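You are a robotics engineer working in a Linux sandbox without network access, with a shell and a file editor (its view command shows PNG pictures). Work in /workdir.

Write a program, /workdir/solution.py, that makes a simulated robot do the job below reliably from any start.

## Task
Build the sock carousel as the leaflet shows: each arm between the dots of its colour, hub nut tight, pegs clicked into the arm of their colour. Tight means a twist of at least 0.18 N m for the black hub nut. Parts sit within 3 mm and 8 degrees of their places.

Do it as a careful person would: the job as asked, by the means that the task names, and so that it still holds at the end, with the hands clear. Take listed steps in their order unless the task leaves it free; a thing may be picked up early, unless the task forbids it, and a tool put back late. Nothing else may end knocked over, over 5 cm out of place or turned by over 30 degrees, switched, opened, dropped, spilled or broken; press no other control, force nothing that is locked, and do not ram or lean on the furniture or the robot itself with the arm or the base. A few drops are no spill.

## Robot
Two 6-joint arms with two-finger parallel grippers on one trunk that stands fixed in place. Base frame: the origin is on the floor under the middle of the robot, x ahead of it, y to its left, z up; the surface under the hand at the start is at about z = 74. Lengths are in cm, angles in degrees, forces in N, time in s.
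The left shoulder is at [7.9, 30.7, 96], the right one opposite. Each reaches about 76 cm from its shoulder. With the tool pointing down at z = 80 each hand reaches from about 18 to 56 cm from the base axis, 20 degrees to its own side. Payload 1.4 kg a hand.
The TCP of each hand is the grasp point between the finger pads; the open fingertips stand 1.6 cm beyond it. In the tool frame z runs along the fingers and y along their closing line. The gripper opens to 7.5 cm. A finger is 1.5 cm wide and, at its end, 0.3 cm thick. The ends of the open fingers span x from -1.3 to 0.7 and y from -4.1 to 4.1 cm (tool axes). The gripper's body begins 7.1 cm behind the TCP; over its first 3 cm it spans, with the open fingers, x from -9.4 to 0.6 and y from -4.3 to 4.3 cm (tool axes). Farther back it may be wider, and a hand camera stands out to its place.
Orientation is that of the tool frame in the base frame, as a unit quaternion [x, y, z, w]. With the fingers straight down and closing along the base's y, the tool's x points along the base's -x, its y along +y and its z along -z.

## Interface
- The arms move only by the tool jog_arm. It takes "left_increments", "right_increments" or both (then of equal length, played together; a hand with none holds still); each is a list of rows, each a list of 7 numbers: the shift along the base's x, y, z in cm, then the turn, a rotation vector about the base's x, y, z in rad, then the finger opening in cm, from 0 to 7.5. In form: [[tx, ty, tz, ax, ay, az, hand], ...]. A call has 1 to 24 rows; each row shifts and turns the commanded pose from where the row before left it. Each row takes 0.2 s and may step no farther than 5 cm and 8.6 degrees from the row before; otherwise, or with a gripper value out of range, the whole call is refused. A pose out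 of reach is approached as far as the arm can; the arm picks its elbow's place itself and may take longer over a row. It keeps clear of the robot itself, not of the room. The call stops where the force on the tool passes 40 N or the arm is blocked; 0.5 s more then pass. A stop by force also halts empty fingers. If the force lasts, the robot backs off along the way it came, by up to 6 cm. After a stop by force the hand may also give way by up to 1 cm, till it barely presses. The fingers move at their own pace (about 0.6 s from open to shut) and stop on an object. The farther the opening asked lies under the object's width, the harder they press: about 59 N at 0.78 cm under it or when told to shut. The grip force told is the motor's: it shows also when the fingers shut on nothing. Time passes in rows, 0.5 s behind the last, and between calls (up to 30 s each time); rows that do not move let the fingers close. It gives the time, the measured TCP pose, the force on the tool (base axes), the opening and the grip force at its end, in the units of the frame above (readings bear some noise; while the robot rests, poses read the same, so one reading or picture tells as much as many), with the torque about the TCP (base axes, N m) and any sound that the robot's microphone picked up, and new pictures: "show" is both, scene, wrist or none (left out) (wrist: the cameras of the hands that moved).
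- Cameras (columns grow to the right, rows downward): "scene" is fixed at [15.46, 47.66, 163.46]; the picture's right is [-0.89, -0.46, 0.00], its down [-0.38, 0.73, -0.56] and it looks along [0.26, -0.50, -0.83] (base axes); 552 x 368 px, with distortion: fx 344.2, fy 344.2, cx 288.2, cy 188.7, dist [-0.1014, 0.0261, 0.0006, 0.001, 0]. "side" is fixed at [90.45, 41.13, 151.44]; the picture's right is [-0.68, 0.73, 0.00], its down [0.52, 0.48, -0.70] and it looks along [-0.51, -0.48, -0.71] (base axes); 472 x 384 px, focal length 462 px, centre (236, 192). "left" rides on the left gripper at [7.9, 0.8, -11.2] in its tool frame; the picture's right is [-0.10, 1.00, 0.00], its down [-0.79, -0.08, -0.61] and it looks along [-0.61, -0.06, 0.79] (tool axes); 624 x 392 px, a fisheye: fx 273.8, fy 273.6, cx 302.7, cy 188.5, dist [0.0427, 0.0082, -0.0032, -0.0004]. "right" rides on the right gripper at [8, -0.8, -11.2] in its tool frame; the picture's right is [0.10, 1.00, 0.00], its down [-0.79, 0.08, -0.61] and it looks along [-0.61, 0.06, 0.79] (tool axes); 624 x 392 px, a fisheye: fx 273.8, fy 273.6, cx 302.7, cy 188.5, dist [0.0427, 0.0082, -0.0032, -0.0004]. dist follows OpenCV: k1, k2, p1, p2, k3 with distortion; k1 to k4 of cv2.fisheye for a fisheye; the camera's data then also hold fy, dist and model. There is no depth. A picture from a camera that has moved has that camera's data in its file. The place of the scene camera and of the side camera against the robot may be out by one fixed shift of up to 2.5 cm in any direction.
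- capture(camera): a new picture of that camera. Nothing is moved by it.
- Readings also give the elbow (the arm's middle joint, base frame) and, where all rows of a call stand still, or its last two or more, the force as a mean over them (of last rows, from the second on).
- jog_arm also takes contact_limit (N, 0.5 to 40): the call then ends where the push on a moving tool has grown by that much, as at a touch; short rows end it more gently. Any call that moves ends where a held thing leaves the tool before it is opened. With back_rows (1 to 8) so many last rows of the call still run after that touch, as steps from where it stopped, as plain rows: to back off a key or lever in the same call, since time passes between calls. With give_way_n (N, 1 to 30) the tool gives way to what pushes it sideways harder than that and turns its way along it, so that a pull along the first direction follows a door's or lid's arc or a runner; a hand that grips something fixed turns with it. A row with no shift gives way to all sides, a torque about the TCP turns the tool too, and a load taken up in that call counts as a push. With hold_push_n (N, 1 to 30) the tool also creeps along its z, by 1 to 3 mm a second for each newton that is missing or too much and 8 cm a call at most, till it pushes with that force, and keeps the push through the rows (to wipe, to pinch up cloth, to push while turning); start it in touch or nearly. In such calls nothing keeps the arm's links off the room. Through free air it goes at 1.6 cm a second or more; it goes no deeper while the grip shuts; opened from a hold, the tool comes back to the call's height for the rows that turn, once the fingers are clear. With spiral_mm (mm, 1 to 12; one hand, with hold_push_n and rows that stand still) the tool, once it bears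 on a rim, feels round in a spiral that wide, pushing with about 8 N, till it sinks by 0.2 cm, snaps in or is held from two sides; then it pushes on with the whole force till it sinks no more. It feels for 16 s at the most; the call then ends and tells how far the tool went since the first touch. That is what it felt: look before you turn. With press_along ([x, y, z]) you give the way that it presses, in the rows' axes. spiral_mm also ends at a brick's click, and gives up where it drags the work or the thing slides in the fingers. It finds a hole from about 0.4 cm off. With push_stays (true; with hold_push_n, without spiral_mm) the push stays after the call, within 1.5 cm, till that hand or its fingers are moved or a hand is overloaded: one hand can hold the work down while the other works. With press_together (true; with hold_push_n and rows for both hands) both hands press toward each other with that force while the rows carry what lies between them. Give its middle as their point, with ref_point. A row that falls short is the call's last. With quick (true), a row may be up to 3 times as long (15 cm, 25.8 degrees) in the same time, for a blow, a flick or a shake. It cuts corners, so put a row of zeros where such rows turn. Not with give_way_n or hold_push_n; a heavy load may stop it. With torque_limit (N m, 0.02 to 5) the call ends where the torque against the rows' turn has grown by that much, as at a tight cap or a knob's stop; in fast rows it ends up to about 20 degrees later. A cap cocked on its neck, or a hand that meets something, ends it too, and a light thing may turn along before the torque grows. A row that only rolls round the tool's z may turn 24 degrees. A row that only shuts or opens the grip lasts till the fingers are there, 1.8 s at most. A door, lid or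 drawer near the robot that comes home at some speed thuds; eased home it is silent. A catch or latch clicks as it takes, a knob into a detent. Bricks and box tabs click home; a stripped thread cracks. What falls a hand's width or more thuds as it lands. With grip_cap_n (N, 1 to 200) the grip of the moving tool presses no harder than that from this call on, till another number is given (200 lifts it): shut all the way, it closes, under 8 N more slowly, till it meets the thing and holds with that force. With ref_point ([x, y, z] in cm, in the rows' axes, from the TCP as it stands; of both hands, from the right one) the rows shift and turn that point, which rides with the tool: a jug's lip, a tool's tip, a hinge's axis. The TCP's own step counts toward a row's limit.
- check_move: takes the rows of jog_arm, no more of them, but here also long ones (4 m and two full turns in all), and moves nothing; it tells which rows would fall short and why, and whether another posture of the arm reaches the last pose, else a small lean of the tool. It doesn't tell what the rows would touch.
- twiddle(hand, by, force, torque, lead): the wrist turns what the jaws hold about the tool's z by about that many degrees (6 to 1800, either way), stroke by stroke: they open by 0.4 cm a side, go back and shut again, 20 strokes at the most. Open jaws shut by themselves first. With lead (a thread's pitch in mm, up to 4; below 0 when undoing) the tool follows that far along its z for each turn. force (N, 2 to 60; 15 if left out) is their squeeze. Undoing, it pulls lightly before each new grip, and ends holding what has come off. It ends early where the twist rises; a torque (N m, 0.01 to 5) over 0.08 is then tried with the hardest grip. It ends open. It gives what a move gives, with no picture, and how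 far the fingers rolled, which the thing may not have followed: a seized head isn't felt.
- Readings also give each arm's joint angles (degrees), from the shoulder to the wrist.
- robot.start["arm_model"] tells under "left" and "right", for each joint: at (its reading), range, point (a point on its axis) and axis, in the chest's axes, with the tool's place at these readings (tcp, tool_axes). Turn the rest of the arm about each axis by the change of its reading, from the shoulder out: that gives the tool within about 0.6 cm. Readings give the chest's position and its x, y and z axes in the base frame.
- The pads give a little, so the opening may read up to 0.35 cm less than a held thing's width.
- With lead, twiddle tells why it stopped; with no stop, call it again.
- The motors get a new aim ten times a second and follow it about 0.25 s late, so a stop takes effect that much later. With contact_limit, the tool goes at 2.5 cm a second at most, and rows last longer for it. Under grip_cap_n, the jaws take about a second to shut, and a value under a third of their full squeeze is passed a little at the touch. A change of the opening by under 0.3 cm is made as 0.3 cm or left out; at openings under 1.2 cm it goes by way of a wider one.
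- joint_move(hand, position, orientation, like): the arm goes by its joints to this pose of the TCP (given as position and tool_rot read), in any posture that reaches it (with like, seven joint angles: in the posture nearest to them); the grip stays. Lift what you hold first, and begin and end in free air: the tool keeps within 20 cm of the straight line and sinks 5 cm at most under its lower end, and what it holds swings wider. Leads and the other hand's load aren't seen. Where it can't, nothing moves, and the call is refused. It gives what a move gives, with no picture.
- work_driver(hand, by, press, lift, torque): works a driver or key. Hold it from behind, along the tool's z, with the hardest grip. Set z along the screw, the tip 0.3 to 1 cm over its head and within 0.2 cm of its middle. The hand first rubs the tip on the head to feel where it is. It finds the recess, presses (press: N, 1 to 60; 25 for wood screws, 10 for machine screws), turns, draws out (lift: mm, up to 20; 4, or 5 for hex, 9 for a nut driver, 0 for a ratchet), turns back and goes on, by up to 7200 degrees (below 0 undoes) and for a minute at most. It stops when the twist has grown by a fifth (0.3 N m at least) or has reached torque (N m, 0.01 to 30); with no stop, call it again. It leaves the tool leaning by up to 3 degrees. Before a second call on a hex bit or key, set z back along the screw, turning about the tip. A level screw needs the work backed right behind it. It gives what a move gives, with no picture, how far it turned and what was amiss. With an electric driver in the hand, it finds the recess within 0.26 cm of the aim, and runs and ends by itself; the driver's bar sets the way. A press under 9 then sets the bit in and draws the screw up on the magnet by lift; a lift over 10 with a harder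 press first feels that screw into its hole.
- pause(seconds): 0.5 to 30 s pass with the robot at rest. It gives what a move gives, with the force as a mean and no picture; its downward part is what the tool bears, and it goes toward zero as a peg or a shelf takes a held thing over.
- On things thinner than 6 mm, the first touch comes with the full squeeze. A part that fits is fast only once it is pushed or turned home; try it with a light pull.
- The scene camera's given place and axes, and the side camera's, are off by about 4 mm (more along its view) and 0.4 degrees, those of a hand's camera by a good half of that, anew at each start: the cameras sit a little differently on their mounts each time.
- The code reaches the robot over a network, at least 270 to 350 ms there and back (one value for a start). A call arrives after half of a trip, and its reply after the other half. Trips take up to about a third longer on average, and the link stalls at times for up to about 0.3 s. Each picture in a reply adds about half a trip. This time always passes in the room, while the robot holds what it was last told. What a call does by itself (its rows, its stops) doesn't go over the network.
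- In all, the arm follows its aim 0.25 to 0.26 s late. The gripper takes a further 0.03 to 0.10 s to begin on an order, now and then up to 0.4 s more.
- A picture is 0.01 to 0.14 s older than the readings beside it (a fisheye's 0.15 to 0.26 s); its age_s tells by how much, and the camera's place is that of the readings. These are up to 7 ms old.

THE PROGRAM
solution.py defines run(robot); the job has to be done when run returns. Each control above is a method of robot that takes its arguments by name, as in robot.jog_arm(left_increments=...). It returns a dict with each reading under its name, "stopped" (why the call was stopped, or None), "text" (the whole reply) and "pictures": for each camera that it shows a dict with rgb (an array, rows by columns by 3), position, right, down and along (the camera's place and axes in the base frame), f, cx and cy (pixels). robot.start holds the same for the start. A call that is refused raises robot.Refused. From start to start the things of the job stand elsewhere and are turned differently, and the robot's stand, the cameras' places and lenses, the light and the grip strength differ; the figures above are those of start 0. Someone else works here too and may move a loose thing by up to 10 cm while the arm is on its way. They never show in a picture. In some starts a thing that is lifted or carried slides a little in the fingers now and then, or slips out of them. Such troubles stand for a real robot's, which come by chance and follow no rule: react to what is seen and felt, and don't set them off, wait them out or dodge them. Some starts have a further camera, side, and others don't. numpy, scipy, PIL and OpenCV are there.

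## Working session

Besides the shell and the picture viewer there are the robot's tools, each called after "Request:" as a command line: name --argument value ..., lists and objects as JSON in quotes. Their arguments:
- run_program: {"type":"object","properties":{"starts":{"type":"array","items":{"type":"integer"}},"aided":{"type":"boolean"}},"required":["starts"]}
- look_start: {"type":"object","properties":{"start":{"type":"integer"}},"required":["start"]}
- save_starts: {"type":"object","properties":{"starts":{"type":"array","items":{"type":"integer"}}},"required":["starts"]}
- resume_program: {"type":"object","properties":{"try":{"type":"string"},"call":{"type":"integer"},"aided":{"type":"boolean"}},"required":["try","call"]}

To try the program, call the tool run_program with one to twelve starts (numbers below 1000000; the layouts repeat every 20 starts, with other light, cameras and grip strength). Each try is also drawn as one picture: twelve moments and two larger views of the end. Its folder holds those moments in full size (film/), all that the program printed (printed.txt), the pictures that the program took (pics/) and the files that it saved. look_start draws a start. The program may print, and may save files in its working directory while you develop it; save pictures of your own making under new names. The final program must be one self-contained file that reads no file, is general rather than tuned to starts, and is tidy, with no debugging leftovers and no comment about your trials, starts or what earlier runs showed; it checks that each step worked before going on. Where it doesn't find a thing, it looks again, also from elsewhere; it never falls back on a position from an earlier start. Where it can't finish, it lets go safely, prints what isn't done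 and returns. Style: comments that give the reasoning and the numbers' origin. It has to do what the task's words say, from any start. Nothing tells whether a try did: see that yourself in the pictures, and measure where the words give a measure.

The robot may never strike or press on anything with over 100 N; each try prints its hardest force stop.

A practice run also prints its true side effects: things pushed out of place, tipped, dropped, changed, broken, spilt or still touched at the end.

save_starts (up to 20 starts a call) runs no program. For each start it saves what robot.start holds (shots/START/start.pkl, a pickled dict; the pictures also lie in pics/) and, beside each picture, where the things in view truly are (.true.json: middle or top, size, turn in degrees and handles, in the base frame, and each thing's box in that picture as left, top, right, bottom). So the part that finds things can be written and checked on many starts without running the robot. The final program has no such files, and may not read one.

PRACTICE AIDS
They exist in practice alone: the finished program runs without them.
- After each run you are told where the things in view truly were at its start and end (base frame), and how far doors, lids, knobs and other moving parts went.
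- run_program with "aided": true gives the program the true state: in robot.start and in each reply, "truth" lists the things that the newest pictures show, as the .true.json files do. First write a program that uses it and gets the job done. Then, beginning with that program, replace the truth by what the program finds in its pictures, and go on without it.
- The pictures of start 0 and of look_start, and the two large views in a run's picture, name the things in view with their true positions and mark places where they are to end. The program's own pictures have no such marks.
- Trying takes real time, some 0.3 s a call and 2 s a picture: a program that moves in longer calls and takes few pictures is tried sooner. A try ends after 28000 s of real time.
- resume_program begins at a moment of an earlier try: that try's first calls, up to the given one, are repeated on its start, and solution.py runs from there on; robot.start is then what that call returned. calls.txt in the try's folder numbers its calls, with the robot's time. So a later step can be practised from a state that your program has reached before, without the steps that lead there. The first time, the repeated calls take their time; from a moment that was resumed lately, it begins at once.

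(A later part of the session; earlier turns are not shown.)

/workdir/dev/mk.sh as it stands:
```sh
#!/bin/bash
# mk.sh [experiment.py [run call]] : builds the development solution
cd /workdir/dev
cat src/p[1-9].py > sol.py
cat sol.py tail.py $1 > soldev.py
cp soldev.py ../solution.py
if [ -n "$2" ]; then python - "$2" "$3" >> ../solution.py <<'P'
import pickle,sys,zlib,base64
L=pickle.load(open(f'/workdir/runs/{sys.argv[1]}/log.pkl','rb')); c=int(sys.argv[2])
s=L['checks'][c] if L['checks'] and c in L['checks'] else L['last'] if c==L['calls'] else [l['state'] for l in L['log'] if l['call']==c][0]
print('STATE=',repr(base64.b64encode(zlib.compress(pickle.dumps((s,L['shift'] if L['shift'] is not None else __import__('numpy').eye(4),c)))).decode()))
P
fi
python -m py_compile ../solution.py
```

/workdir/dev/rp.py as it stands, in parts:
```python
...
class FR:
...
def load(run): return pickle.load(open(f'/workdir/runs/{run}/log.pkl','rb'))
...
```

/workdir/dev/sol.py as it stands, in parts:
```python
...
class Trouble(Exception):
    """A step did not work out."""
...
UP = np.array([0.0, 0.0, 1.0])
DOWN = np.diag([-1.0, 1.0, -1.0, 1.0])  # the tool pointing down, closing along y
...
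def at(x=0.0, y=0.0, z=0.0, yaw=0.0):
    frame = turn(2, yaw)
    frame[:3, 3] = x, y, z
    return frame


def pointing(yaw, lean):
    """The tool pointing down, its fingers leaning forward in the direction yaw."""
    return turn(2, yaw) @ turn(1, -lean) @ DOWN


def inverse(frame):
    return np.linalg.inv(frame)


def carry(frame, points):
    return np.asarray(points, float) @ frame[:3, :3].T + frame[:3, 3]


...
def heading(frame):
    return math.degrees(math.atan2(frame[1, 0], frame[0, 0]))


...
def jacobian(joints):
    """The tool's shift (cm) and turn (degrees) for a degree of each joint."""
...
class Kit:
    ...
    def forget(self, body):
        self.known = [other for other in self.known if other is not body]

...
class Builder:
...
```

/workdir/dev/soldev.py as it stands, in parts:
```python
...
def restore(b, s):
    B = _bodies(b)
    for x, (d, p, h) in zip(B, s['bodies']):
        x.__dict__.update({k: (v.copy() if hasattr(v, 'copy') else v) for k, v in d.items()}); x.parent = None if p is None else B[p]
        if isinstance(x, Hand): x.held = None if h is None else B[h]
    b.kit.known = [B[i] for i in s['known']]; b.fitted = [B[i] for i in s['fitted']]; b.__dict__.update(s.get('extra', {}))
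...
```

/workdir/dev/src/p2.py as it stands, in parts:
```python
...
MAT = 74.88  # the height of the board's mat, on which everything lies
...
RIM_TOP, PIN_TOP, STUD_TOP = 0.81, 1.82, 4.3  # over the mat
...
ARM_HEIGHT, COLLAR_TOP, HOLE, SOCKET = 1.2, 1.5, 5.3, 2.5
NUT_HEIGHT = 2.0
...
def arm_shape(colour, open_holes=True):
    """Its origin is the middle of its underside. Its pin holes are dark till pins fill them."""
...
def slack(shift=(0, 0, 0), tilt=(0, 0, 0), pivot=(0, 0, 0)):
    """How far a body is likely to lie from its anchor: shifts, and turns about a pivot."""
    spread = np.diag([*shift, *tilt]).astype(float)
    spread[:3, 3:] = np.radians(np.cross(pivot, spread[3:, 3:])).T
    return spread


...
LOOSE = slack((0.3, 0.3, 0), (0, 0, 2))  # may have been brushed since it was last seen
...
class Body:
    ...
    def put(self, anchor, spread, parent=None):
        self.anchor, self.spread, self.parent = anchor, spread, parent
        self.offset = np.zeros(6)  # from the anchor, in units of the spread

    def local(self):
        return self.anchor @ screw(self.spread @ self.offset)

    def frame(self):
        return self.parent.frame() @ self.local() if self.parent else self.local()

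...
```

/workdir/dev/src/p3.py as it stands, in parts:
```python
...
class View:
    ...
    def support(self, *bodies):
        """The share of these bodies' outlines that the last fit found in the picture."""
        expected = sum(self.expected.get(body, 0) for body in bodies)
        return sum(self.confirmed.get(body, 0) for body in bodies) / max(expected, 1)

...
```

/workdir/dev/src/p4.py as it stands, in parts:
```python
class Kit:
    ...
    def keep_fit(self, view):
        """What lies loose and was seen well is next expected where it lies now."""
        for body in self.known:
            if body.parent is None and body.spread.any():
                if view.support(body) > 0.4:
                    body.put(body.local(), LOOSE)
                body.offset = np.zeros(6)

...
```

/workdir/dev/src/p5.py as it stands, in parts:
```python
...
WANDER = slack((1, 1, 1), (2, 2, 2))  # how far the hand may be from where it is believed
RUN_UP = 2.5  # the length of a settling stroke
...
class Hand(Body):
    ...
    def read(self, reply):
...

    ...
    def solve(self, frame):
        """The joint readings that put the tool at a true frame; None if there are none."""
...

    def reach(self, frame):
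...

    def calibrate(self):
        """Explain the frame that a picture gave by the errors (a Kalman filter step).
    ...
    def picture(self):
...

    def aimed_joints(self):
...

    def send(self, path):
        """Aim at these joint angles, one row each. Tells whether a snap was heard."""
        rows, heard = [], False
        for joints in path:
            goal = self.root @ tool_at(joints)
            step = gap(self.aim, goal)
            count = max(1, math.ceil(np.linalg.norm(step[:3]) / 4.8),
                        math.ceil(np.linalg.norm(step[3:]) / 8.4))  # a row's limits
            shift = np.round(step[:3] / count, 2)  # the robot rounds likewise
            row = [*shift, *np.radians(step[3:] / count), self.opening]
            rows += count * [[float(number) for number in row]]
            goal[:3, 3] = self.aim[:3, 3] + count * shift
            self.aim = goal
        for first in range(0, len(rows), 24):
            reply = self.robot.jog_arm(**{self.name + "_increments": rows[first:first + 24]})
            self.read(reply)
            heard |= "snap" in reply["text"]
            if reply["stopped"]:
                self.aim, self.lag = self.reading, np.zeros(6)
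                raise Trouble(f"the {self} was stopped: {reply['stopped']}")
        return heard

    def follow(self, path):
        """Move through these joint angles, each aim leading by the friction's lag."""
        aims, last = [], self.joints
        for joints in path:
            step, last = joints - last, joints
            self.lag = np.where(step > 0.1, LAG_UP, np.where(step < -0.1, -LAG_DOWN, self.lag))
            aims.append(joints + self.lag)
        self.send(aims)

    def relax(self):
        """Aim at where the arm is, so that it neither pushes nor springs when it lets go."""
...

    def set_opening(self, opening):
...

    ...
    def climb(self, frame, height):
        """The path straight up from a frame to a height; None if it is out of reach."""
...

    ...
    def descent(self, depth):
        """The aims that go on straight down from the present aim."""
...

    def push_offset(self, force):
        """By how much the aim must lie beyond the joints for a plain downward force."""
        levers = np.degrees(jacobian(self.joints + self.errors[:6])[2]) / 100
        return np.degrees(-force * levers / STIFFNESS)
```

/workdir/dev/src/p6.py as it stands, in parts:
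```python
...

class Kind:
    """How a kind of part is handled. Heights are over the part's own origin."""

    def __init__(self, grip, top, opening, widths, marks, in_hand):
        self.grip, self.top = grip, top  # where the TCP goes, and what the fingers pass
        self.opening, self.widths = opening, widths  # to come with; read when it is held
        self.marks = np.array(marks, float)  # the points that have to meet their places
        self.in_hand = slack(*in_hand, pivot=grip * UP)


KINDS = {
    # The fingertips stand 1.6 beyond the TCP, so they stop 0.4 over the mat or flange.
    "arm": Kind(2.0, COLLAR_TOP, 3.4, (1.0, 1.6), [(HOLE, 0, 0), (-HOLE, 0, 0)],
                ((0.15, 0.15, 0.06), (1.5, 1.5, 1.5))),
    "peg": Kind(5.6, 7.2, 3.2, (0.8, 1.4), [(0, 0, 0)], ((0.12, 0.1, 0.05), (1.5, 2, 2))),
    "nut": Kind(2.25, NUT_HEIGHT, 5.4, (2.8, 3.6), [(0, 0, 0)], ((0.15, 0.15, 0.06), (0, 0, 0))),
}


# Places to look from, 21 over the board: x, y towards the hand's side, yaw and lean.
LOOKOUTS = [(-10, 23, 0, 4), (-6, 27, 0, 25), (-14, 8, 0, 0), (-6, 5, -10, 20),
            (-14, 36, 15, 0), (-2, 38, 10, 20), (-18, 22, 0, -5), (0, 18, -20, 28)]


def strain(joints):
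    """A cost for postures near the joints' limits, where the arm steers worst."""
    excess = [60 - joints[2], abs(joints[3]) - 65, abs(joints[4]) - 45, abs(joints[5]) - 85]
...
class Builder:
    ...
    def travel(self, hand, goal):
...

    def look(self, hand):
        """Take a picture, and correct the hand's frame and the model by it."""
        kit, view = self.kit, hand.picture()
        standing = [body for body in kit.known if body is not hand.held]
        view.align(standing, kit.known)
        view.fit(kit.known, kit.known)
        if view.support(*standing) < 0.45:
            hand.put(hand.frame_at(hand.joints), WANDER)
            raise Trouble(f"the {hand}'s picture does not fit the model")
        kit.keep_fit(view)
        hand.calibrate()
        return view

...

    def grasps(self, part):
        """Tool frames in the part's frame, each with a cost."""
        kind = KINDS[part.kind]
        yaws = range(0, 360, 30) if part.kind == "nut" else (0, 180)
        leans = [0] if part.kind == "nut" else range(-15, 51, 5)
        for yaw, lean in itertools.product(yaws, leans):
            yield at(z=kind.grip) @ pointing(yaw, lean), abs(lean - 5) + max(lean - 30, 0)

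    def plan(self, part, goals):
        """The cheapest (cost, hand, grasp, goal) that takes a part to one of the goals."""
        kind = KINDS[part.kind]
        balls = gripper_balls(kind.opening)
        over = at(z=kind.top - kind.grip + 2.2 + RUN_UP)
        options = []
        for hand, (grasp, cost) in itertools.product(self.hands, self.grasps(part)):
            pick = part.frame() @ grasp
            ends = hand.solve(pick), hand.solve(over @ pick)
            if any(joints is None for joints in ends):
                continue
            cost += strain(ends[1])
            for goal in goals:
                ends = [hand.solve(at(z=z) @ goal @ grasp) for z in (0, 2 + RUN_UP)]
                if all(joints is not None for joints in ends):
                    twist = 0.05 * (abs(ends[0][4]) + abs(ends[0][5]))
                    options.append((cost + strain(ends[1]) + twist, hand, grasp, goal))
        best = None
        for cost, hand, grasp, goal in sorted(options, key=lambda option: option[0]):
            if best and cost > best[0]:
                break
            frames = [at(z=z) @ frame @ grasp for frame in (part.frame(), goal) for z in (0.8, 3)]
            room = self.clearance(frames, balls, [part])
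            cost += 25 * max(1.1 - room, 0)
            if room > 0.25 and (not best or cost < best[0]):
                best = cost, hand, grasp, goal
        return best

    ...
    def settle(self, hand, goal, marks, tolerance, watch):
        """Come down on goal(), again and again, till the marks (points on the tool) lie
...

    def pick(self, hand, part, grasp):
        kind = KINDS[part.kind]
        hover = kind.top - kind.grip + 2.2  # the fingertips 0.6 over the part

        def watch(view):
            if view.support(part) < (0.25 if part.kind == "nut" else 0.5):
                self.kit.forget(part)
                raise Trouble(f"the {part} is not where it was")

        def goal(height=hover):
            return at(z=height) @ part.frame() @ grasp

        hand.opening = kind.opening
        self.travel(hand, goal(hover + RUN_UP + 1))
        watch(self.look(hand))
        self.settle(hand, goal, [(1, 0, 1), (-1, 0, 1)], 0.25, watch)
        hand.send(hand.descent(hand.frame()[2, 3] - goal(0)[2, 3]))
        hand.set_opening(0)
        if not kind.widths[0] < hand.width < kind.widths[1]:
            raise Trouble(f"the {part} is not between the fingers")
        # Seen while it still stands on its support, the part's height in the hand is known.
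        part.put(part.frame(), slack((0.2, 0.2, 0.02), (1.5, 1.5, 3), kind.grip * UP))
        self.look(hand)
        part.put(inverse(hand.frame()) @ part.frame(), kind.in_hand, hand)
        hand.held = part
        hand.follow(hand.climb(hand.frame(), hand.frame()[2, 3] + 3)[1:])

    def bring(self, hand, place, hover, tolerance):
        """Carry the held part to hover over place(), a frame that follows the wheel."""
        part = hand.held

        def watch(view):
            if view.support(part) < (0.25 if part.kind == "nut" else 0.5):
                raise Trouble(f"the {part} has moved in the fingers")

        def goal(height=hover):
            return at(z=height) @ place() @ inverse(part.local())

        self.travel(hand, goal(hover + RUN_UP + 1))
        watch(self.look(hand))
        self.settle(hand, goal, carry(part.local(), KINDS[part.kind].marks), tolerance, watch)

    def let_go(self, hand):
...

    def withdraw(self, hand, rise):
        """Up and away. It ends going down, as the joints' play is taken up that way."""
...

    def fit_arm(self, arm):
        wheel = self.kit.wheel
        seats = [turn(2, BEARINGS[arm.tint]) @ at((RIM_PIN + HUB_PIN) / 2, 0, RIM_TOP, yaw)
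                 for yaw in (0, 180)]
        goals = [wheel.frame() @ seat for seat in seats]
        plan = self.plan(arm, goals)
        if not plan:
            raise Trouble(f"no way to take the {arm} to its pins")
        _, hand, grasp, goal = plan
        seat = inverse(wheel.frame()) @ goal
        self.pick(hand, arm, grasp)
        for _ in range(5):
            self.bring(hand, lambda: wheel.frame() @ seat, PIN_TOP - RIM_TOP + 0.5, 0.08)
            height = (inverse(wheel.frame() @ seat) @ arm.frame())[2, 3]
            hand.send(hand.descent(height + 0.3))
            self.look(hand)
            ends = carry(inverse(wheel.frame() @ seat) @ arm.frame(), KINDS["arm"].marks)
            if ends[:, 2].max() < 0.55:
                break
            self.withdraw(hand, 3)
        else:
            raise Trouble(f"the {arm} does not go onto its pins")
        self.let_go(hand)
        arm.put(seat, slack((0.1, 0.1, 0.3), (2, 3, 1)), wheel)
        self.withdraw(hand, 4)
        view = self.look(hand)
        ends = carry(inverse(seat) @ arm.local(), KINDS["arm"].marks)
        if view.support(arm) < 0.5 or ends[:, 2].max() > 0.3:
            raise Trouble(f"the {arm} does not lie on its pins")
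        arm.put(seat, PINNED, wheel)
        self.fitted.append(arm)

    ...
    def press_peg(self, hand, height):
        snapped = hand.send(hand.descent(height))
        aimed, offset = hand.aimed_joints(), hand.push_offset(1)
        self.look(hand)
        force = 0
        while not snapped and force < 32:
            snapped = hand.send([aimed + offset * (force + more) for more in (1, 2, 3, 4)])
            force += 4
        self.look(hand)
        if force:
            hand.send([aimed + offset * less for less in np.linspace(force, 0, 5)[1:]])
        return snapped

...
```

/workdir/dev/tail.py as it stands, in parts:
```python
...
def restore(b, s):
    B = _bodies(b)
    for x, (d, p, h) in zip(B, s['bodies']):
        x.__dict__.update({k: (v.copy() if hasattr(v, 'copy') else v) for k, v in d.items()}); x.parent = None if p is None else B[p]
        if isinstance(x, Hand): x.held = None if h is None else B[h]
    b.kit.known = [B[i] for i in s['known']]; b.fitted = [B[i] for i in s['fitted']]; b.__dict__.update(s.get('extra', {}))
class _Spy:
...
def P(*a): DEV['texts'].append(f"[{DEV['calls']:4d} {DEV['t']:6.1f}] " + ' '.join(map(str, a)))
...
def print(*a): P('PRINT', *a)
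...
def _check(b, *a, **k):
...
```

View /tmp/a.png

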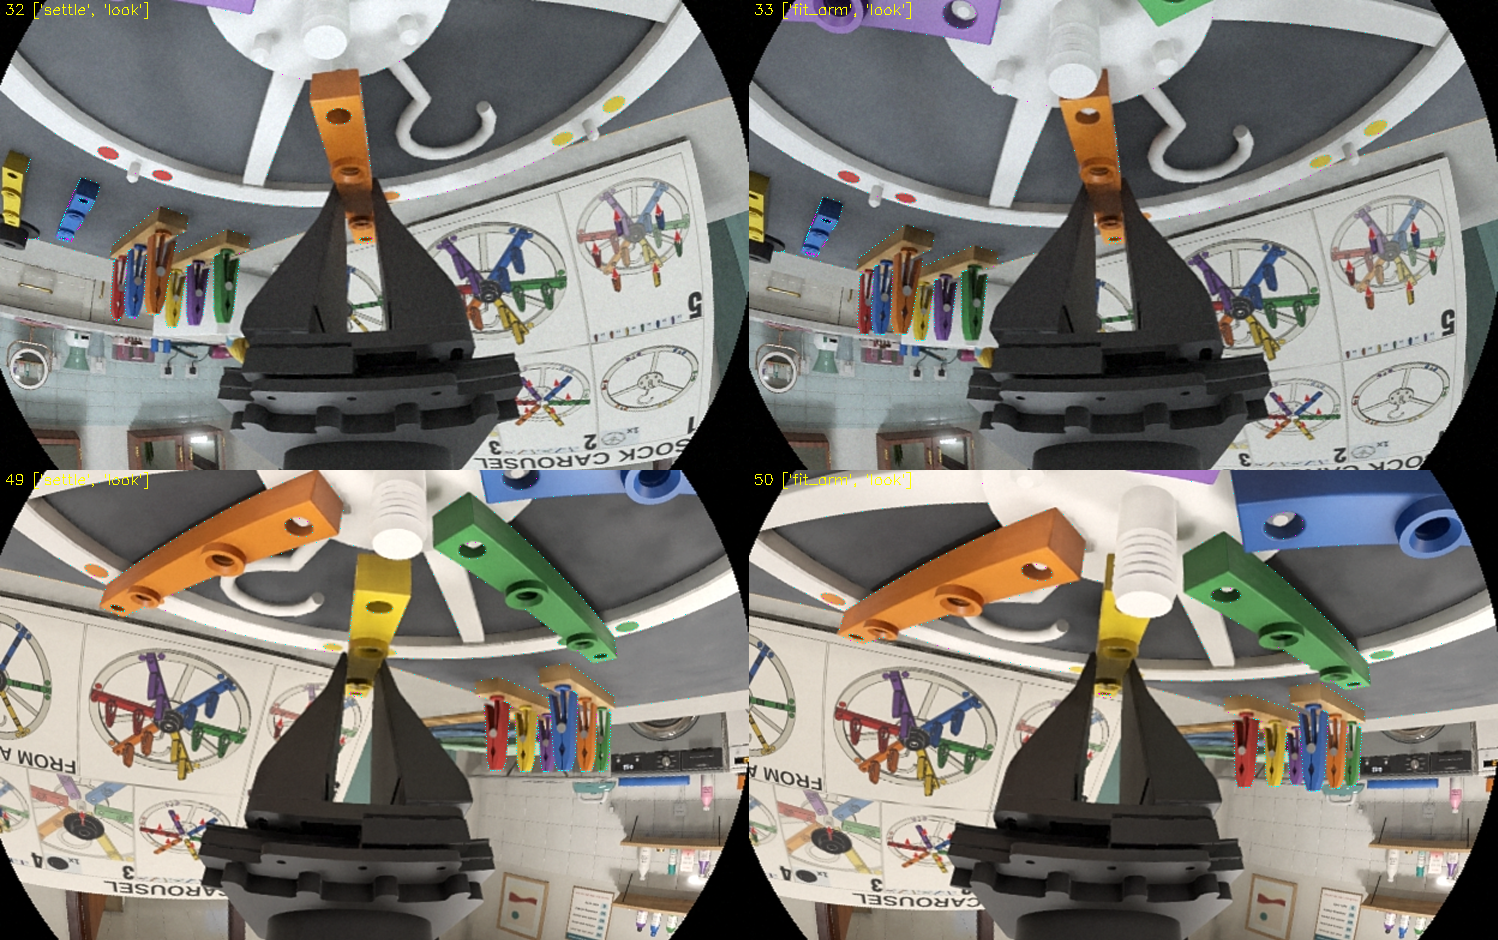

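```bash
cd /workdir/dev; cat > ed.py <<'E'
def sub(f,a,b,n=1):
    f='/workdir/dev/src/'+f if '/' not in f and f!='tail.py' else f
    s=open(f).read(); assert s.count(a)>=1,(f,a); assert n==0 or s.count(a)==1,('many',f,a); open(f,'w').write(s.replace(a,b))
def between(f,a,z,b):
    f='/workdir/dev/src/'+f if '/' not in f and f!='tail.py' else f
    s=open(f).read(); i=s.index(a); j=s.index(z,i) if z else len(s); open(f,'w').write(s[:i]+b+s[j:])
E
python - <<'E'
from ed import *
between('p6.py','''        # Seen while it still stands on its support''','''    def bring(''','''        self.grip(hand, part)
        hand.follow(hand.climb(hand.frame(), hand.frame()[2, 3] + 3)[1:])

    def grip(self, hand, part):
        """Shut the fingers on a part, and see how it lies in them."""
        kind = KINDS[part.kind]
        hand.set_opening(0)
        if not kind.widths[0] < hand.width < kind.widths[1]:
            raise Trouble(f"the {part} is not between the fingers")
        # The fingers centre it. It still stands on its support, which fixes its height.
        pivot = kind.grip * UP
        aside = carry(inverse(hand.frame()) @ part.frame(), pivot)[1]
        centred = at(*-aside * hand.frame()[:3, 1]) @ part.frame()
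        part.put(centred, slack((0.25, 0.25, 0.02), kind.play, pivot))
        view = self.look(hand, part)
        if view.support(part) > 0.6:
            aside = carry(inverse(hand.frame()) @ part.frame(), pivot)[1] / 2
            hand.askew -= aside
            hand.put(hand.frame() @ at(y=aside), WANDER)
            hand.calibrate()
        part.put(inverse(hand.frame()) @ part.frame(), kind.in_hand, hand)
        hand.held = part

''')
sub('p6.py','''        # The fingers centre it.''','''        # The fingers centre it.''')
sub('p6.py','''        hand.set_opening(0)
        if not kind.widths[0] < hand.width < kind.widths[1]:
            raise Trouble(f"the {part} is not between the fingers")
        self.grip(hand, part)''','''        self.grip(hand, part)''')
sub('p6.py','''        self.in_hand = slack(*in_hand, pivot=grip * UP)
''','''        self.in_hand = slack(*in_hand, pivot=grip * UP)
        self.play = 2 * np.array(in_hand[1])  # how far the shutting fingers may turn it
''')
sub('p6.py','''    def look(self, hand):
        """Take a picture, and correct the hand's frame and the model by it."""
        kit, view = self.kit, hand.picture()
        standing = [body for body in kit.known if body is not hand.held]
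''','''    def look(self, hand, shifted=None):
        """Take a picture, and correct the hand's frame and the model by it."""
        kit, view = self.kit, hand.picture()
        standing = [body for body in kit.known if body not in (hand.held, shifted)]
''')
sub('p4.py','''                if view.support(body) > 0.4:
                    body.put(body.local(), LOOSE)
''','''                if view.support(body) > 0.3 and view.confirmed[body] > len(body.shape.edges) / 12:
                    body.put(body.local(), LOOSE)
''')
sub('p6.py','''            hand.send(hand.descent(height + 0.3))
            self.look(hand)
            ends = carry(inverse(wheel.frame() @ seat) @ arm.frame(), KINDS["arm"].marks)
            if ends[:, 2].max() < 0.55:
                break
            self.withdraw(hand, 3)
''','''            hand.send(hand.descent(height + 0.3))
            if seated():
                break
            hand.send(hand.wiggle())
            if seated():
                break
            self.withdraw(hand, 3)
''')
sub('p6.py','''        seat = inverse(wheel.frame()) @ goal
        self.pick(hand, arm, grasp)
''','''        seat = inverse(wheel.frame()) @ goal

        def seated():
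            self.look(hand)
            ends = carry(inverse(wheel.frame() @ seat) @ arm.frame(), KINDS["arm"].marks)
            return ends[:, 2].max() < 0.5

        self.pick(hand, arm, grasp)
''')
sub('p6.py','''        arm.put(seat, slack((0.1, 0.1, 0.3), (2, 3, 1)), wheel)
''','''        arm.shape = arm_shape(arm.tint, open_holes=False)
        arm.put(seat, slack((0.1, 0.1, 0.3), (2, 3, 1)), wheel)
''')
sub('p5.py','''    def push_offset(self, force):''','''    def wiggle(self):
        """Aims that rock the tool about the vertical while it circles by some millimetres.
        Friction swallows about half of both."""
        aimed, steer = self.aimed_joints(), inverse(jacobian(self.joints + self.errors[:6]))
        phases = np.linspace(0, 2 * np.pi, 17)[1:-1]
        return [aimed + steer @ [0.45 * np.sin(phase), 0.45 * np.sin(2 * phase), 0,
                                 0, 0, 2.5 * np.sin(3 * phase)] for phase in phases] + [aimed]

    def push_offset(self, force):''')
sub('p5.py','''    def send(self, path):
        """Aim at these joint angles, one row each. Tells whether a snap was heard."""''','''    def send(self, path, **limits):
        """Aim at these joint angles, one row each. Tells whether a snap was heard."""''')
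sub('p5.py','''rows[first:first + 24]})''','''rows[first:first + 24]},
                                       **limits)''')
sub('p5.py','''    def follow(self, path):
        """Move through these joint angles, each aim leading by the friction's lag."""''','''    def follow(self, path, force=0, **limits):
        """Move through these joint angles, each aim leading by the friction's lag."""''')
sub('p5.py','''            aims.append(joints + self.lag)
        self.send(aims)''','''            aims.append(joints + self.lag + self.push_offset(force, joints))
        self.send(aims, **limits)''')
sub('p5.py','''    def push_offset(self, force):''','''    def push_offset(self, force, joints):''')
sub('p5.py','''jacobian(self.joints + self.errors[:6])[2]) / 100''','''jacobian(joints + self.errors[:6])[2]) / 100''')
sub('p6.py','hand.push_offset(1)','hand.push_offset(1, hand.joints)')
sub('tail.py',"x.parent = None if p is None else B[p]\n","x.parent = None if p is None else B[p]\n        if x.kind == 'arm' and x.parent is B[0]: x.shape = arm_shape(x.tint, False)\n")
E
cat > x2.py <<'E'
def arc(b, hand, grasp_z):
    """yaws at which the hand can hold the nut on the stud"""
    c = b.kit.wheel.frame()[:3, 3]
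    ok = []
    for yaw in range(-180, 181, 5):
        q = [hand.solve(at(c[0], c[1], MAT + z) @ pointing(yaw, 0)) for z in (4.2, 8)]
        if all(j is not None and j[2] > 38 for j in q): ok.append(yaw)
    return ok
def EXPERIMENT(b):
    kit = b.kit; nut = kit.nut; wheel = kit.wheel
    for h in b.hands: P(h.name, arc(b, h, 0))
    c = wheel.frame()[:3, 3]
    plan = b.plan(nut, [at(c[0], c[1], MAT + STUD_TOP, yaw) for yaw in range(0, 360, 30)])
    _, hand, grasp, goal = plan
    _check(b, nut)
    seat = inverse(wheel.frame()) @ goal
    b.pick(hand, nut, grasp)
    b.bring(hand, lambda: wheel.frame() @ seat, 0.5, 0.12)
    h0 = (inverse(wheel.frame() @ seat) @ nut.frame())[2, 3]
    hand.send(hand.descent(h0 + 1.3))
    b.look(hand); P('nut', carry(inverse(wheel.frame()), nut.frame()[:3, 3]), 'yaw', heading(hand.frame() @ DOWN))
    _check(b, nut)
E
./mk.sh x2.py 016_start5 $(python -c "import pickle;print(pickle.load(open('/workdir/runs/016_start5/log.pkl','rb'))['calls'])"); tail -3 ../runs/016_start5/log.txt | cut -c1-200; tail -2 ../runs/016_start5/calls.txt | cut -c1-200
```

```text
[ 155  306.7]   width 3.38
[ 157  308.1]   look60 r sup 0.96 corr [-0.03  0.2  -0.34  0.15 -0.02  0.18] wheel [48.77  5.33] 0.1 131/134 red arm 50/50 off [ 0.03 -0.06  0.    0.17 -0.    0.04] true [49.1, -3.9, 76.4] yaw -90.0 t
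[ 157  308.1] cpu 17.359797151 pics 60
156 308.1 s jog_arm
157 308.4 s capture
```

Request:
resume_program --try "016_start5" --call 157 --aided true

```text
start 5: the program ran to its end; ended at 309 s after 0 calls; force stops 0; side effects: none; picture: runs/017_start5/film.png
truly, at the start (base frame, cm): red carousel arm middle [37.5, -21.0, 75.6], turned -90.0 degrees; orange carousel arm middle [37.5, 29.0, 75.6], turned -90.0 degrees; yellow carousel arm middle [42.5, -21.0, 75.6], turned -90.0 degrees; green carousel arm middle [47.5, 29.0, 75.6], turned -90.0 degrees; blue carousel arm middle [47.5, -21.0, 75.6], turned -90.0 degrees; purple carousel arm middle [42.5, 29.0, 75.6], turned -90.0 degrees; red swivel peg middle [60.0, 24.5, 78.7], turned 0.0 degrees; red swivel peg middle [54.0, -26.9, 78.7], turned 0.0 degrees; orange swivel peg middle [54.0, 29.7, 78.7], turned 0.0 degrees; orange swivel peg middle [54.0, -16.5, 78.7], turned 0.0 degrees; yellow swivel peg middle [60.0, -26.9, 78.7], turned 0.0 degrees; yellow swivel peg middle [60.0, 29.7, 78.7], turned 0.0 degrees; green swivel peg middle [60.0, -16.5, 78.7], turned 0.0 degrees; green swivel peg middle [54.0, 34.9, 78.7], turned 0.0 degrees; blue swivel peg middle [54.0, -21.7, 78.7], turned 0.0 degrees; blue swivel peg middle [54.0, 24.5, 78.7], turned 0.0 degrees
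truly, at the end (base frame, cm): red carousel arm middle [49.1, -3.9, 76.4], turned -90.0 degrees; orange carousel arm middle [55.9, 0.0, 76.4], turned -30.0 degrees; yellow carousel arm middle [55.9, 8.0, 76.4], turned -150.0 degrees; green carousel arm middle [49.0, 11.9, 76.4], turned -90.0 degrees; blue carousel arm middle [42.1, 7.9, 76.4], turned -30.0 degrees; purple carousel arm middle [42.1, 0.1, 76.4], turned 30.0 degrees; red swivel peg middle [60.0, 24.5, 78.7], turned 0.0 degrees; red swivel peg middle [54.0, -26.9, 78.7], turned 0.0 degrees; orange swivel peg middle [54.0, 29.7, 78.7], turned 0.0 degrees; orange swivel peg middle [54.0, -16.5, 78.7], turned 0.0 degrees; yellow swivel peg middle [60.0, -26.9, 78.7], turned 0.0 degrees; yellow swivel peg middle [60.0, 29.7, 78.7], turned 0.0 degrees; green swivel peg middle [60.0, -16.5, 78.7], turned 0.0 degrees; green swivel peg middle [54.0, 34.9, 78.7], turned 0.0 degrees; blue swivel peg middle [54.0, -21.7, 78.7], turned 0.0 degrees; blue swivel peg middle [54.0, 24.5, 78.7], turned 0.0 degrees
```

```bash
cd /workdir/dev; cut -c1-250 ../runs/017_start5/log.txt
```

```text
[ 157    0.0] right []
[ 157    0.0] left [-140, -135, -130, -125, -120, 55, 60, 65, 70, 75, 80]
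[ 157    0.0] PRINT Traceback (most recent call last):
  File "solution.py", line 1424, in run
    EXPERIMENT(b)
    ~~~~~~~~~~^^^
  File "solution.py", line 1443, in EXPERIMENT
    _, hand, grasp, goal = plan
    ^^^^^^^^^^^^^^^^^^^^
TypeError: cannot unpack non-iterable NoneType object

[ 157    0.0] cpu 0.585192698 pics 0
```

```bash
cd /workdir/dev; cat > z.py <<'E'
from rp import *
def arc(hand,c,lean):
    ok=[]
    for yaw in range(-180,181,5):
        q=[hand.solve(at(c[0],c[1],MAT+z)@pointing(yaw,lean)@at(z=-1)) for z in (3.4,7)]
        ok.append(all(j is not None and j[2]>36 for j in q))
    best=max((len(list(g)) for k,g in itertools.groupby(ok) if k),default=0)
    return 5*best
for run in sorted(glob.glob('/workdir/runs/015*')):
    L=load(run.split('/')[-1]); b=Builder(FR()); restore(b,L['last']); k=b.kit
    c=k.wheel.frame()[:3,3]; n=k.nut.frame()[:3,3]
    print(run[-8:],c[:2],'nut',(inverse(k.board.frame())@k.nut.frame())[:2,3],[(h.name[0],[arc(h,c,l) for l in (0,10,15,20,25,30,40)],[arc(h,n-[0,0,0],l) for l in (15,25)]) for h in b.hands])
E
python z.py
```

```text
5_start0 [ 45.35 -11.05] nut [ -6.45 -35.6 ] [('r', [230, 220, 215, 210, 205, 200, 190], [215, 205]), ('l', [0, 0, 0, 20, 100, 120, 135], [0, 0])]
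_start11 [49.41  4.68] nut [ -6.35 -35.46] [('r', [0, 0, 0, 90, 120, 130, 145], [215, 200]), ('l', [25, 200, 185, 180, 175, 175, 170], [0, 0])]
_start12 [40.39 -7.4 ] nut [-11.88 -17.48] [('r', [230, 220, 215, 210, 205, 200, 185], [210, 200]), ('l', [65, 215, 215, 210, 205, 195, 185], [0, 55])]
_start15 [42.35 -6.13] nut [-11.91 -17.52] [('r', [230, 220, 215, 210, 205, 200, 190], [210, 200]), ('l', [55, 215, 215, 210, 205, 200, 185], [0, 35])]
_start17 [40.9  -5.72] nut [-11.96 -17.4 ] [('r', [225, 215, 215, 205, 205, 195, 185], [215, 195]), ('l', [40, 220, 210, 190, 190, 180, 175], [0, 0])]
_start19 [49.27 -9.01] nut [17.85 39.1 ] [('r', [225, 215, 215, 205, 205, 195, 185], [0, 0]), ('l', [0, 0, 0, 0, 0, 75, 110], [0, 0])]
5_start2 [48.79 -2.23] nut [ -6.39 -35.09] [('r', [25, 215, 180, 180, 175, 175, 170], [215, 205]), ('l', [0, 0, 50, 125, 140, 150, 155], [0, 0])]
5_start3 [40.91 -5.39] nut [ -6.6 -35.6] [('r', [225, 215, 215, 205, 205, 195, 185], [215, 195]), ('l', [55, 220, 210, 210, 200, 190, 180], [0, 0])]
5_start4 [40.85 -6.46] nut [-11.88 -17.51] [('r', [230, 220, 215, 210, 205, 200, 185], [215, 195]), ('l', [65, 220, 215, 210, 205, 200, 190], [0, 55])]
5_start5 [49.07  3.93] nut [ -6.54 -35.17] [('r', [0, 0, 0, 100, 130, 140, 150], [215, 200]), ('l', [30, 220, 205, 195, 185, 185, 175], [0, 0])]
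5_start7 [ 45.34 -16.21] nut [-12.46  31.97] [('r', [225, 220, 215, 210, 205, 200, 185], [25, 135]), ('l', [0, 0, 0, 0, 0, 75, 115], [210, 200])]
5_start8 [50.42  2.24] nut [ -8.06 -36.91] [('r', [0, 0, 0, 55, 105, 125, 135], [215, 205]), ('l', [35, 215, 210, 195, 185, 185, 175], [0, 0])]
```

```bash
cd /workdir/dev; python - <<'E'
from ed import *
between('p6.py','class Kind:','# Places to look from','''class Kind:
    """How a kind of part is handled. Heights are over the part's own origin."""

    def __init__(self, tips, top, opening, widths, marks, in_hand):
        self.tips, self.top = tips, top  # how low the fingertips go, and what they pass
        self.hover = top - tips + 0.6  # from the grasp up to where the fingers are clear
        self.opening, self.widths = opening, widths  # to come with; read when it is held
        self.marks = np.array(marks, float)  # the points that have to meet their places
        self.pivot = (tips + 0.8) * UP  # the middle of the pads
        self.in_hand = slack(*in_hand, self.pivot)
        self.play = 2 * np.array(in_hand[1])  # how far the shutting fingers may turn it

    def grasp(self, yaw, lean):
        """The tool's frame. The pads' middle is 1 beyond the TCP and 0.7 from their end."""
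        low = 0.7 * math.cos(math.radians(lean)) + 0.75 * abs(math.sin(math.radians(lean)))
        return at(z=self.tips + low) @ pointing(yaw, lean) @ at(z=-1)


KINDS = {
    "arm": Kind(0.3, COLLAR_TOP, 3.4, (1.0, 1.6), [(HOLE, 0, 0), (-HOLE, 0, 0)],
                ((0.15, 0.15, 0.06), (1.5, 1.5, 1.5))),
    "peg": Kind(3.9, 7.2, 3.2, (0.8, 1.4), [(0, 0, 0)], ((0.12, 0.1, 0.05), (1.5, 2, 2))),
    "nut": Kind(0.6, NUT_HEIGHT, 5.4, (2.8, 3.6), [(0, 0, 0)], ((0.15, 0.15, 0.06), (0, 0, 0))),
}

''')
between('p6.py','    def grasps(self, part):','    def plan(self','''    def grasps(self, part):
        """Tool frames in the part's frame, each with a cost."""
        yaws = range(0, 360, 30) if part.kind == "nut" else (0, 180)
        for yaw, lean in itertools.product(yaws, range(-15, 51, 5)):
            yield KINDS[part.kind].grasp(yaw, lean), abs(lean - 5) + max(lean - 30, 0)

''')
sub('p6.py','over = at(z=kind.top - kind.grip + 2.2 + RUN_UP)','over = at(z=kind.hover + RUN_UP)')
between('p6.py','    def pick(self','    def grip(self','''    def pick(self, hand, part, grasp):
        self.straddle(hand, part, grasp)
        self.grip(hand, part)
        hand.follow(hand.climb(hand.frame(), hand.frame()[2, 3] + 3)[1:])

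    def straddle(self, hand, part, grasp):
        """Bring the open fingers down on either side of a part."""
        kind = KINDS[part.kind]

        def watch(view):
            if view.support(part) < (0.25 if part.kind == "nut" else 0.5):
                self.kit.forget(part)
                raise Trouble(f"the {part} is not where it was")

        def goal(height=kind.hover):
            return at(z=height) @ part.frame() @ grasp

        hand.opening = kind.opening
        self.travel(hand, goal(kind.hover + RUN_UP + 1))
        watch(self.look(hand))
        self.settle(hand, goal, [(1, 0, 1), (-1, 0, 1)], 0.25, watch)
        hand.send(hand.descent(hand.frame()[2, 3] - goal(0)[2, 3]))

''')
sub('p6.py','''        pivot = kind.grip * UP
        aside = carry(inverse(hand.frame()) @ part.frame(), pivot)[1]
''','''        aside = carry(inverse(hand.frame()) @ part.frame(), kind.pivot)[1]
''')
sub('p6.py','kind.play, pivot))','kind.play, kind.pivot))')
sub('p6.py','part.frame(), pivot)[1] / 2','part.frame(), kind.pivot)[1] / 2')
E
cat > x2.py <<'E'
def arcs(b):
    best = None
    for hand, lean in itertools.product(b.hands, (15, 20, 25, 30)):
        def ok(yaw):
            q = [hand.solve(b.kit.wheel.frame() @ at(z=z) @ KINDS['nut'].grasp(yaw, lean)) for z in (1.8, 8)]
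            return all(j is not None and j[2] > 36 for j in q)
        for good, yaws in itertools.groupby(range(180, -181, -5), ok):
            yaws = list(yaws)
            if good and (best is None or len(yaws) - lean / 2 > best[0]): best = len(yaws) - lean / 2, hand, lean, yaws
    return best[1:]
def state(b, hand, tag=''):
    r = hand.reply; n = hand.name
    P(tag, 'nut', carry(inverse(b.kit.wheel.frame()), b.kit.nut.frame()[:3, 3]), 'yaw %.1f' % heading(hand.frame() @ DOWN), 'F', r[n + '_ft_force'], 'T', r[n + '_ft_torque'], 'aim-q', hand.aimed_joints() - hand.joints, 'w', hand.width)
def stroke(b, force, pitch, chunk=6, **lim):
    kit = b.kit; nut = kit.nut; wheel = kit.wheel; kind = KINDS['nut']
    hand, lean, yaws = arcs(b); yaws = yaws[2:-2]; P(hand.name, lean, yaws[0], yaws[-1])
    b.straddle(hand, nut, kind.grasp(yaws[0], lean))
    b.grip(hand, nut); state(b, hand, 'gripped')
    start = hand.frame(); axis = at(*nut.frame()[:3, 3])
    A = np.arange(7.5, yaws[0] - yaws[-1] + 0.1, 7.5)
    path = [hand.reach(axis @ at(z=-pitch * a / 360, yaw=-a) @ inverse(axis) @ start) for a in A]
    for i in range(0, len(path), chunk):
        hand.follow(path[i:i + chunk], force, **lim); state(b, hand, '  %d' % A[:i + chunk][-1])
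    b.look(hand); state(b, hand, 'end')
    hand.relax(); hand.set_opening(kind.opening)
    h = (inverse(wheel.frame()) @ nut.frame())[2, 3]; hand.held = None
    nut.put(at(z=h), slack((0.04, 0.04, 0.15)), wheel)
    b.withdraw(hand, 3); b.look(hand); nut.put(at(z=nut.local()[2, 3]), nut.spread, wheel); state(b, hand, 'after')
    _check(b, nut)
def place(b):
    kit = b.kit; nut = kit.nut; wheel = kit.wheel
    c = wheel.frame()[:3, 3]
    plan = b.plan(nut, [at(c[0], c[1], MAT + STUD_TOP - 1, yaw) for yaw in range(0, 360, 30)])
    _, hand, grasp, goal = plan
    _check(b, nut)
    seat = inverse(wheel.frame()) @ goal
    b.pick(hand, nut, grasp)
    b.bring(hand, lambda: wheel.frame() @ seat, 1.5, 0.12)
    h0 = (inverse(wheel.frame() @ seat) @ nut.frame())[2, 3]
    hand.send(hand.descent(h0 + 0.4))
    b.look(hand); state(b, hand, 'placed')
    h = (inverse(wheel.frame()) @ nut.frame())[2, 3]
    b.let_go(hand); nut.put(at(z=h), slack((0.04, 0.04, 0.15)), wheel)
    b.withdraw(hand, 3); b.look(hand); state(b, hand, 'after')
    _check(b, nut)
E
cat x2.py > x3.py; cat >> x3.py <<'E'
def EXPERIMENT(b):
    place(b)
    for _ in range(3): stroke(b, 4, 0.3)
E
./mk.sh x3.py 016_start5 157
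```

```text
(no output)
```

Request:
resume_program --try "016_start5" --call 157

```text
start 5: the program ran to its end; ended at 344 s after 17 calls; force stops 0; side effects: sock nut is still touched; picture: runs/018_start5/film.png
truly, at the start (base frame, cm): red carousel arm middle [37.5, -21.0, 75.6], turned -90.0 degrees; orange carousel arm middle [37.5, 29.0, 75.6], turned -90.0 degrees; yellow carousel arm middle [42.5, -21.0, 75.6], turned -90.0 degrees; green carousel arm middle [47.5, 29.0, 75.6], turned -90.0 degrees; blue carousel arm middle [47.5, -21.0, 75.6], turned -90.0 degrees; purple carousel arm middle [42.5, 29.0, 75.6], turned -90.0 degrees; red swivel peg middle [60.0, 24.5, 78.7], turned 0.0 degrees; red swivel peg middle [54.0, -26.9, 78.7], turned 0.0 degrees; orange swivel peg middle [54.0, 29.7, 78.7], turned 0.0 degrees; orange swivel peg middle [54.0, -16.5, 78.7], turned 0.0 degrees; yellow swivel peg middle [60.0, -26.9, 78.7], turned 0.0 degrees; yellow swivel peg middle [60.0, 29.7, 78.7], turned 0.0 degrees; green swivel peg middle [60.0, -16.5, 78.7], turned 0.0 degrees; green swivel peg middle [54.0, 34.9, 78.7], turned 0.0 degrees; blue swivel peg middle [54.0, -21.7, 78.7], turned 0.0 degrees; blue swivel peg middle [54.0, 24.5, 78.7], turned 0.0 degrees
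truly, at the end (base frame, cm): red carousel arm middle [49.1, -3.9, 76.4], turned -90.0 degrees; orange carousel arm middle [55.9, 0.0, 76.4], turned -30.0 degrees; yellow carousel arm middle [55.9, 8.0, 76.4], turned -150.0 degrees; green carousel arm middle [49.0, 11.9, 76.4], turned -90.0 degrees; blue carousel arm middle [42.1, 7.9, 76.4], turned -30.0 degrees; purple carousel arm middle [42.1, 0.1, 76.4], turned 30.0 degrees; red swivel peg middle [60.0, 24.5, 78.7], turned 0.0 degrees; red swivel peg middle [54.0, -26.9, 78.7], turned 0.0 degrees; orange swivel peg middle [54.0, 29.7, 78.7], turned 0.0 degrees; orange swivel peg middle [54.0, -16.5, 78.7], turned 0.0 degrees; yellow swivel peg middle [60.0, -26.9, 78.7], turned 0.0 degrees; yellow swivel peg middle [60.0, 29.7, 78.7], turned 0.0 degrees; green swivel peg middle [60.0, -16.5, 78.7], turned 0.0 degrees; green swivel peg middle [54.0, 34.9, 78.7], turned 0.0 degrees; blue swivel peg middle [54.0, -21.7, 78.7], turned 0.0 degrees; blue swivel peg middle [54.0, 24.5, 78.7], turned 0.0 degrees
```

```bash
cd /workdir/dev; grep -v "route\|TEXT.*mean" ../runs/018_start5/log.txt | cut -c1-220
```

```text
[ 157    0.0] ==== STEP nut
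[ 157    0.0]   pick right nut lean 25 [ -3.29  23.01 130.15  -0.99   1.77   3.15]
[ 160  316.1]   look1 r sup 0.83 corr [-0.45  0.64  0.13  0.61  0.    0.22] wheel [48.83  5.23] -0.0 47/56 nut 15/34 off [0. 0. 0. 0. 0. 0.] 
[ 161  320.1]     stroke [-0.49  0.12 -0.32  0.09  1.07  0.07]
[ 162  320.1]   look2 r sup 0.76 corr [ 0.16 -0.32  0.04 -0.19 -0.22 -0.58] wheel [48.86  5.3 ] 0.1 39/51 nut 12/34 off [0. 0. 0. 0. 0. 0.] 
[ 163  324.3]     stroke [ 0.08 -0.1   0.15 -0.02 -0.35 -0.27]
[ 164  324.3]   look3 r sup 0.80 corr [-0.01  0.01  0.04  0.01  0.01 -0.06] wheel [48.92  5.34] -0.1 41/51 nut 17/34 off [0. 0. 0. 0. 0. 0.] 
[ 164  324.3]   settled [ 0.01 -0.09  0.19 -0.02 -0.34 -0.33] q [ -2.7   20.05 128.33   3.62   1.16   2.88] lag [ 0.31  1.07  0.74 -1.57  0.83  0.73]
[ 166  328.7]   width 3.27
[ 167  328.7]   look4 r sup 0.74 corr [ 0.08 -0.05 -0.1   0.17 -0.18  0.17] wheel [48.92  5.34] -0.1 30/45 nut 13/27 off [0. 0. 0. 0. 0. 0.] 
[ 170  335.5]   look5 r sup 0.90 corr [-0.09 -0.45 -0.13 -0.89  0.31  0.22] wheel [48.81  5.34] -0.1 109/120 nut 20/28 off [-0.25  0.03 -0.04  0.    0.    0.  ] 
[ 171  339.6]     stroke [-0.3  -0.13  0.08 -0.31  0.23 -0.32]
[ 172  339.6]   look6 r sup 0.90 corr [ 0.09  0.01  0.05 -0.06 -0.32 -0.34] wheel [48.78  5.33] -0.2 100/105 nut 14/27 off [-0.16 -0.02 -0.01  0.    0.    0.  ] 
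[ 173  343.7]     stroke [-0.03 -0.02 -0.23 -0.14  0.31  0.16]
[ 174  343.7]   look7 r sup 0.88 corr [-0.   -0.02  0.01 -0.08  0.17 -0.  ] wheel [48.79  5.34] -0.2 98/102 nut 3/27 off [0.16 0.01 0.05 0.   0.   0.  ] 
[ 174  343.7] PRINT Traceback (most recent call last):
  File "solution.py", line 1429, in run
    EXPERIMENT(b)
    ~~~~~~~~~~^^^
  File "solution.py", line 1481, in EXPERIMENT
    place(b)
    ~~~~~^^^
  File "solution.py", line 1472, in place
    b.bring(hand, lambda: wheel.frame() @ seat, 1.5, 0.12)
    ~~~~~~~^^^^^^^^^^^^^^^^^^^^^^^^^^^^^^^^^^^^^^^^^^^^^^^
  File "solution.py", line 1216, in bring
    self.settle(hand, goal, carry(part.local(), KINDS[part.kind].marks), tolerance, watch)
    ~~~~~~~~~~~^^^^^^^^^^^^^^^^^^^^^^^^^^^^^^^^^^^^^^^^^^^^^^^^^^^^^^^^^^^^^^^^^^^^^^^^^^^
  File "solution.py", line 1384, in w
    r = f(s, *a, **k)
  File "solution.py", line 1156, in settle
    watch(self.look(hand))
    ~~~~~^^^^^^^^^^^^^^^^^
  File "solution.py", line 1209, in watch
    raise Trouble(f"the {part} has moved in the fingers")
<run_path>.Trouble: the nut has moved in the fingers

[ 174  343.7] cpu 1.91120812 pics 7
```

```bash
cd /workdir/dev; python rp.py 018_start5 1,3,4,5,6,7 2.6 3 190,70,410,290
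```

```text
(no output)
```

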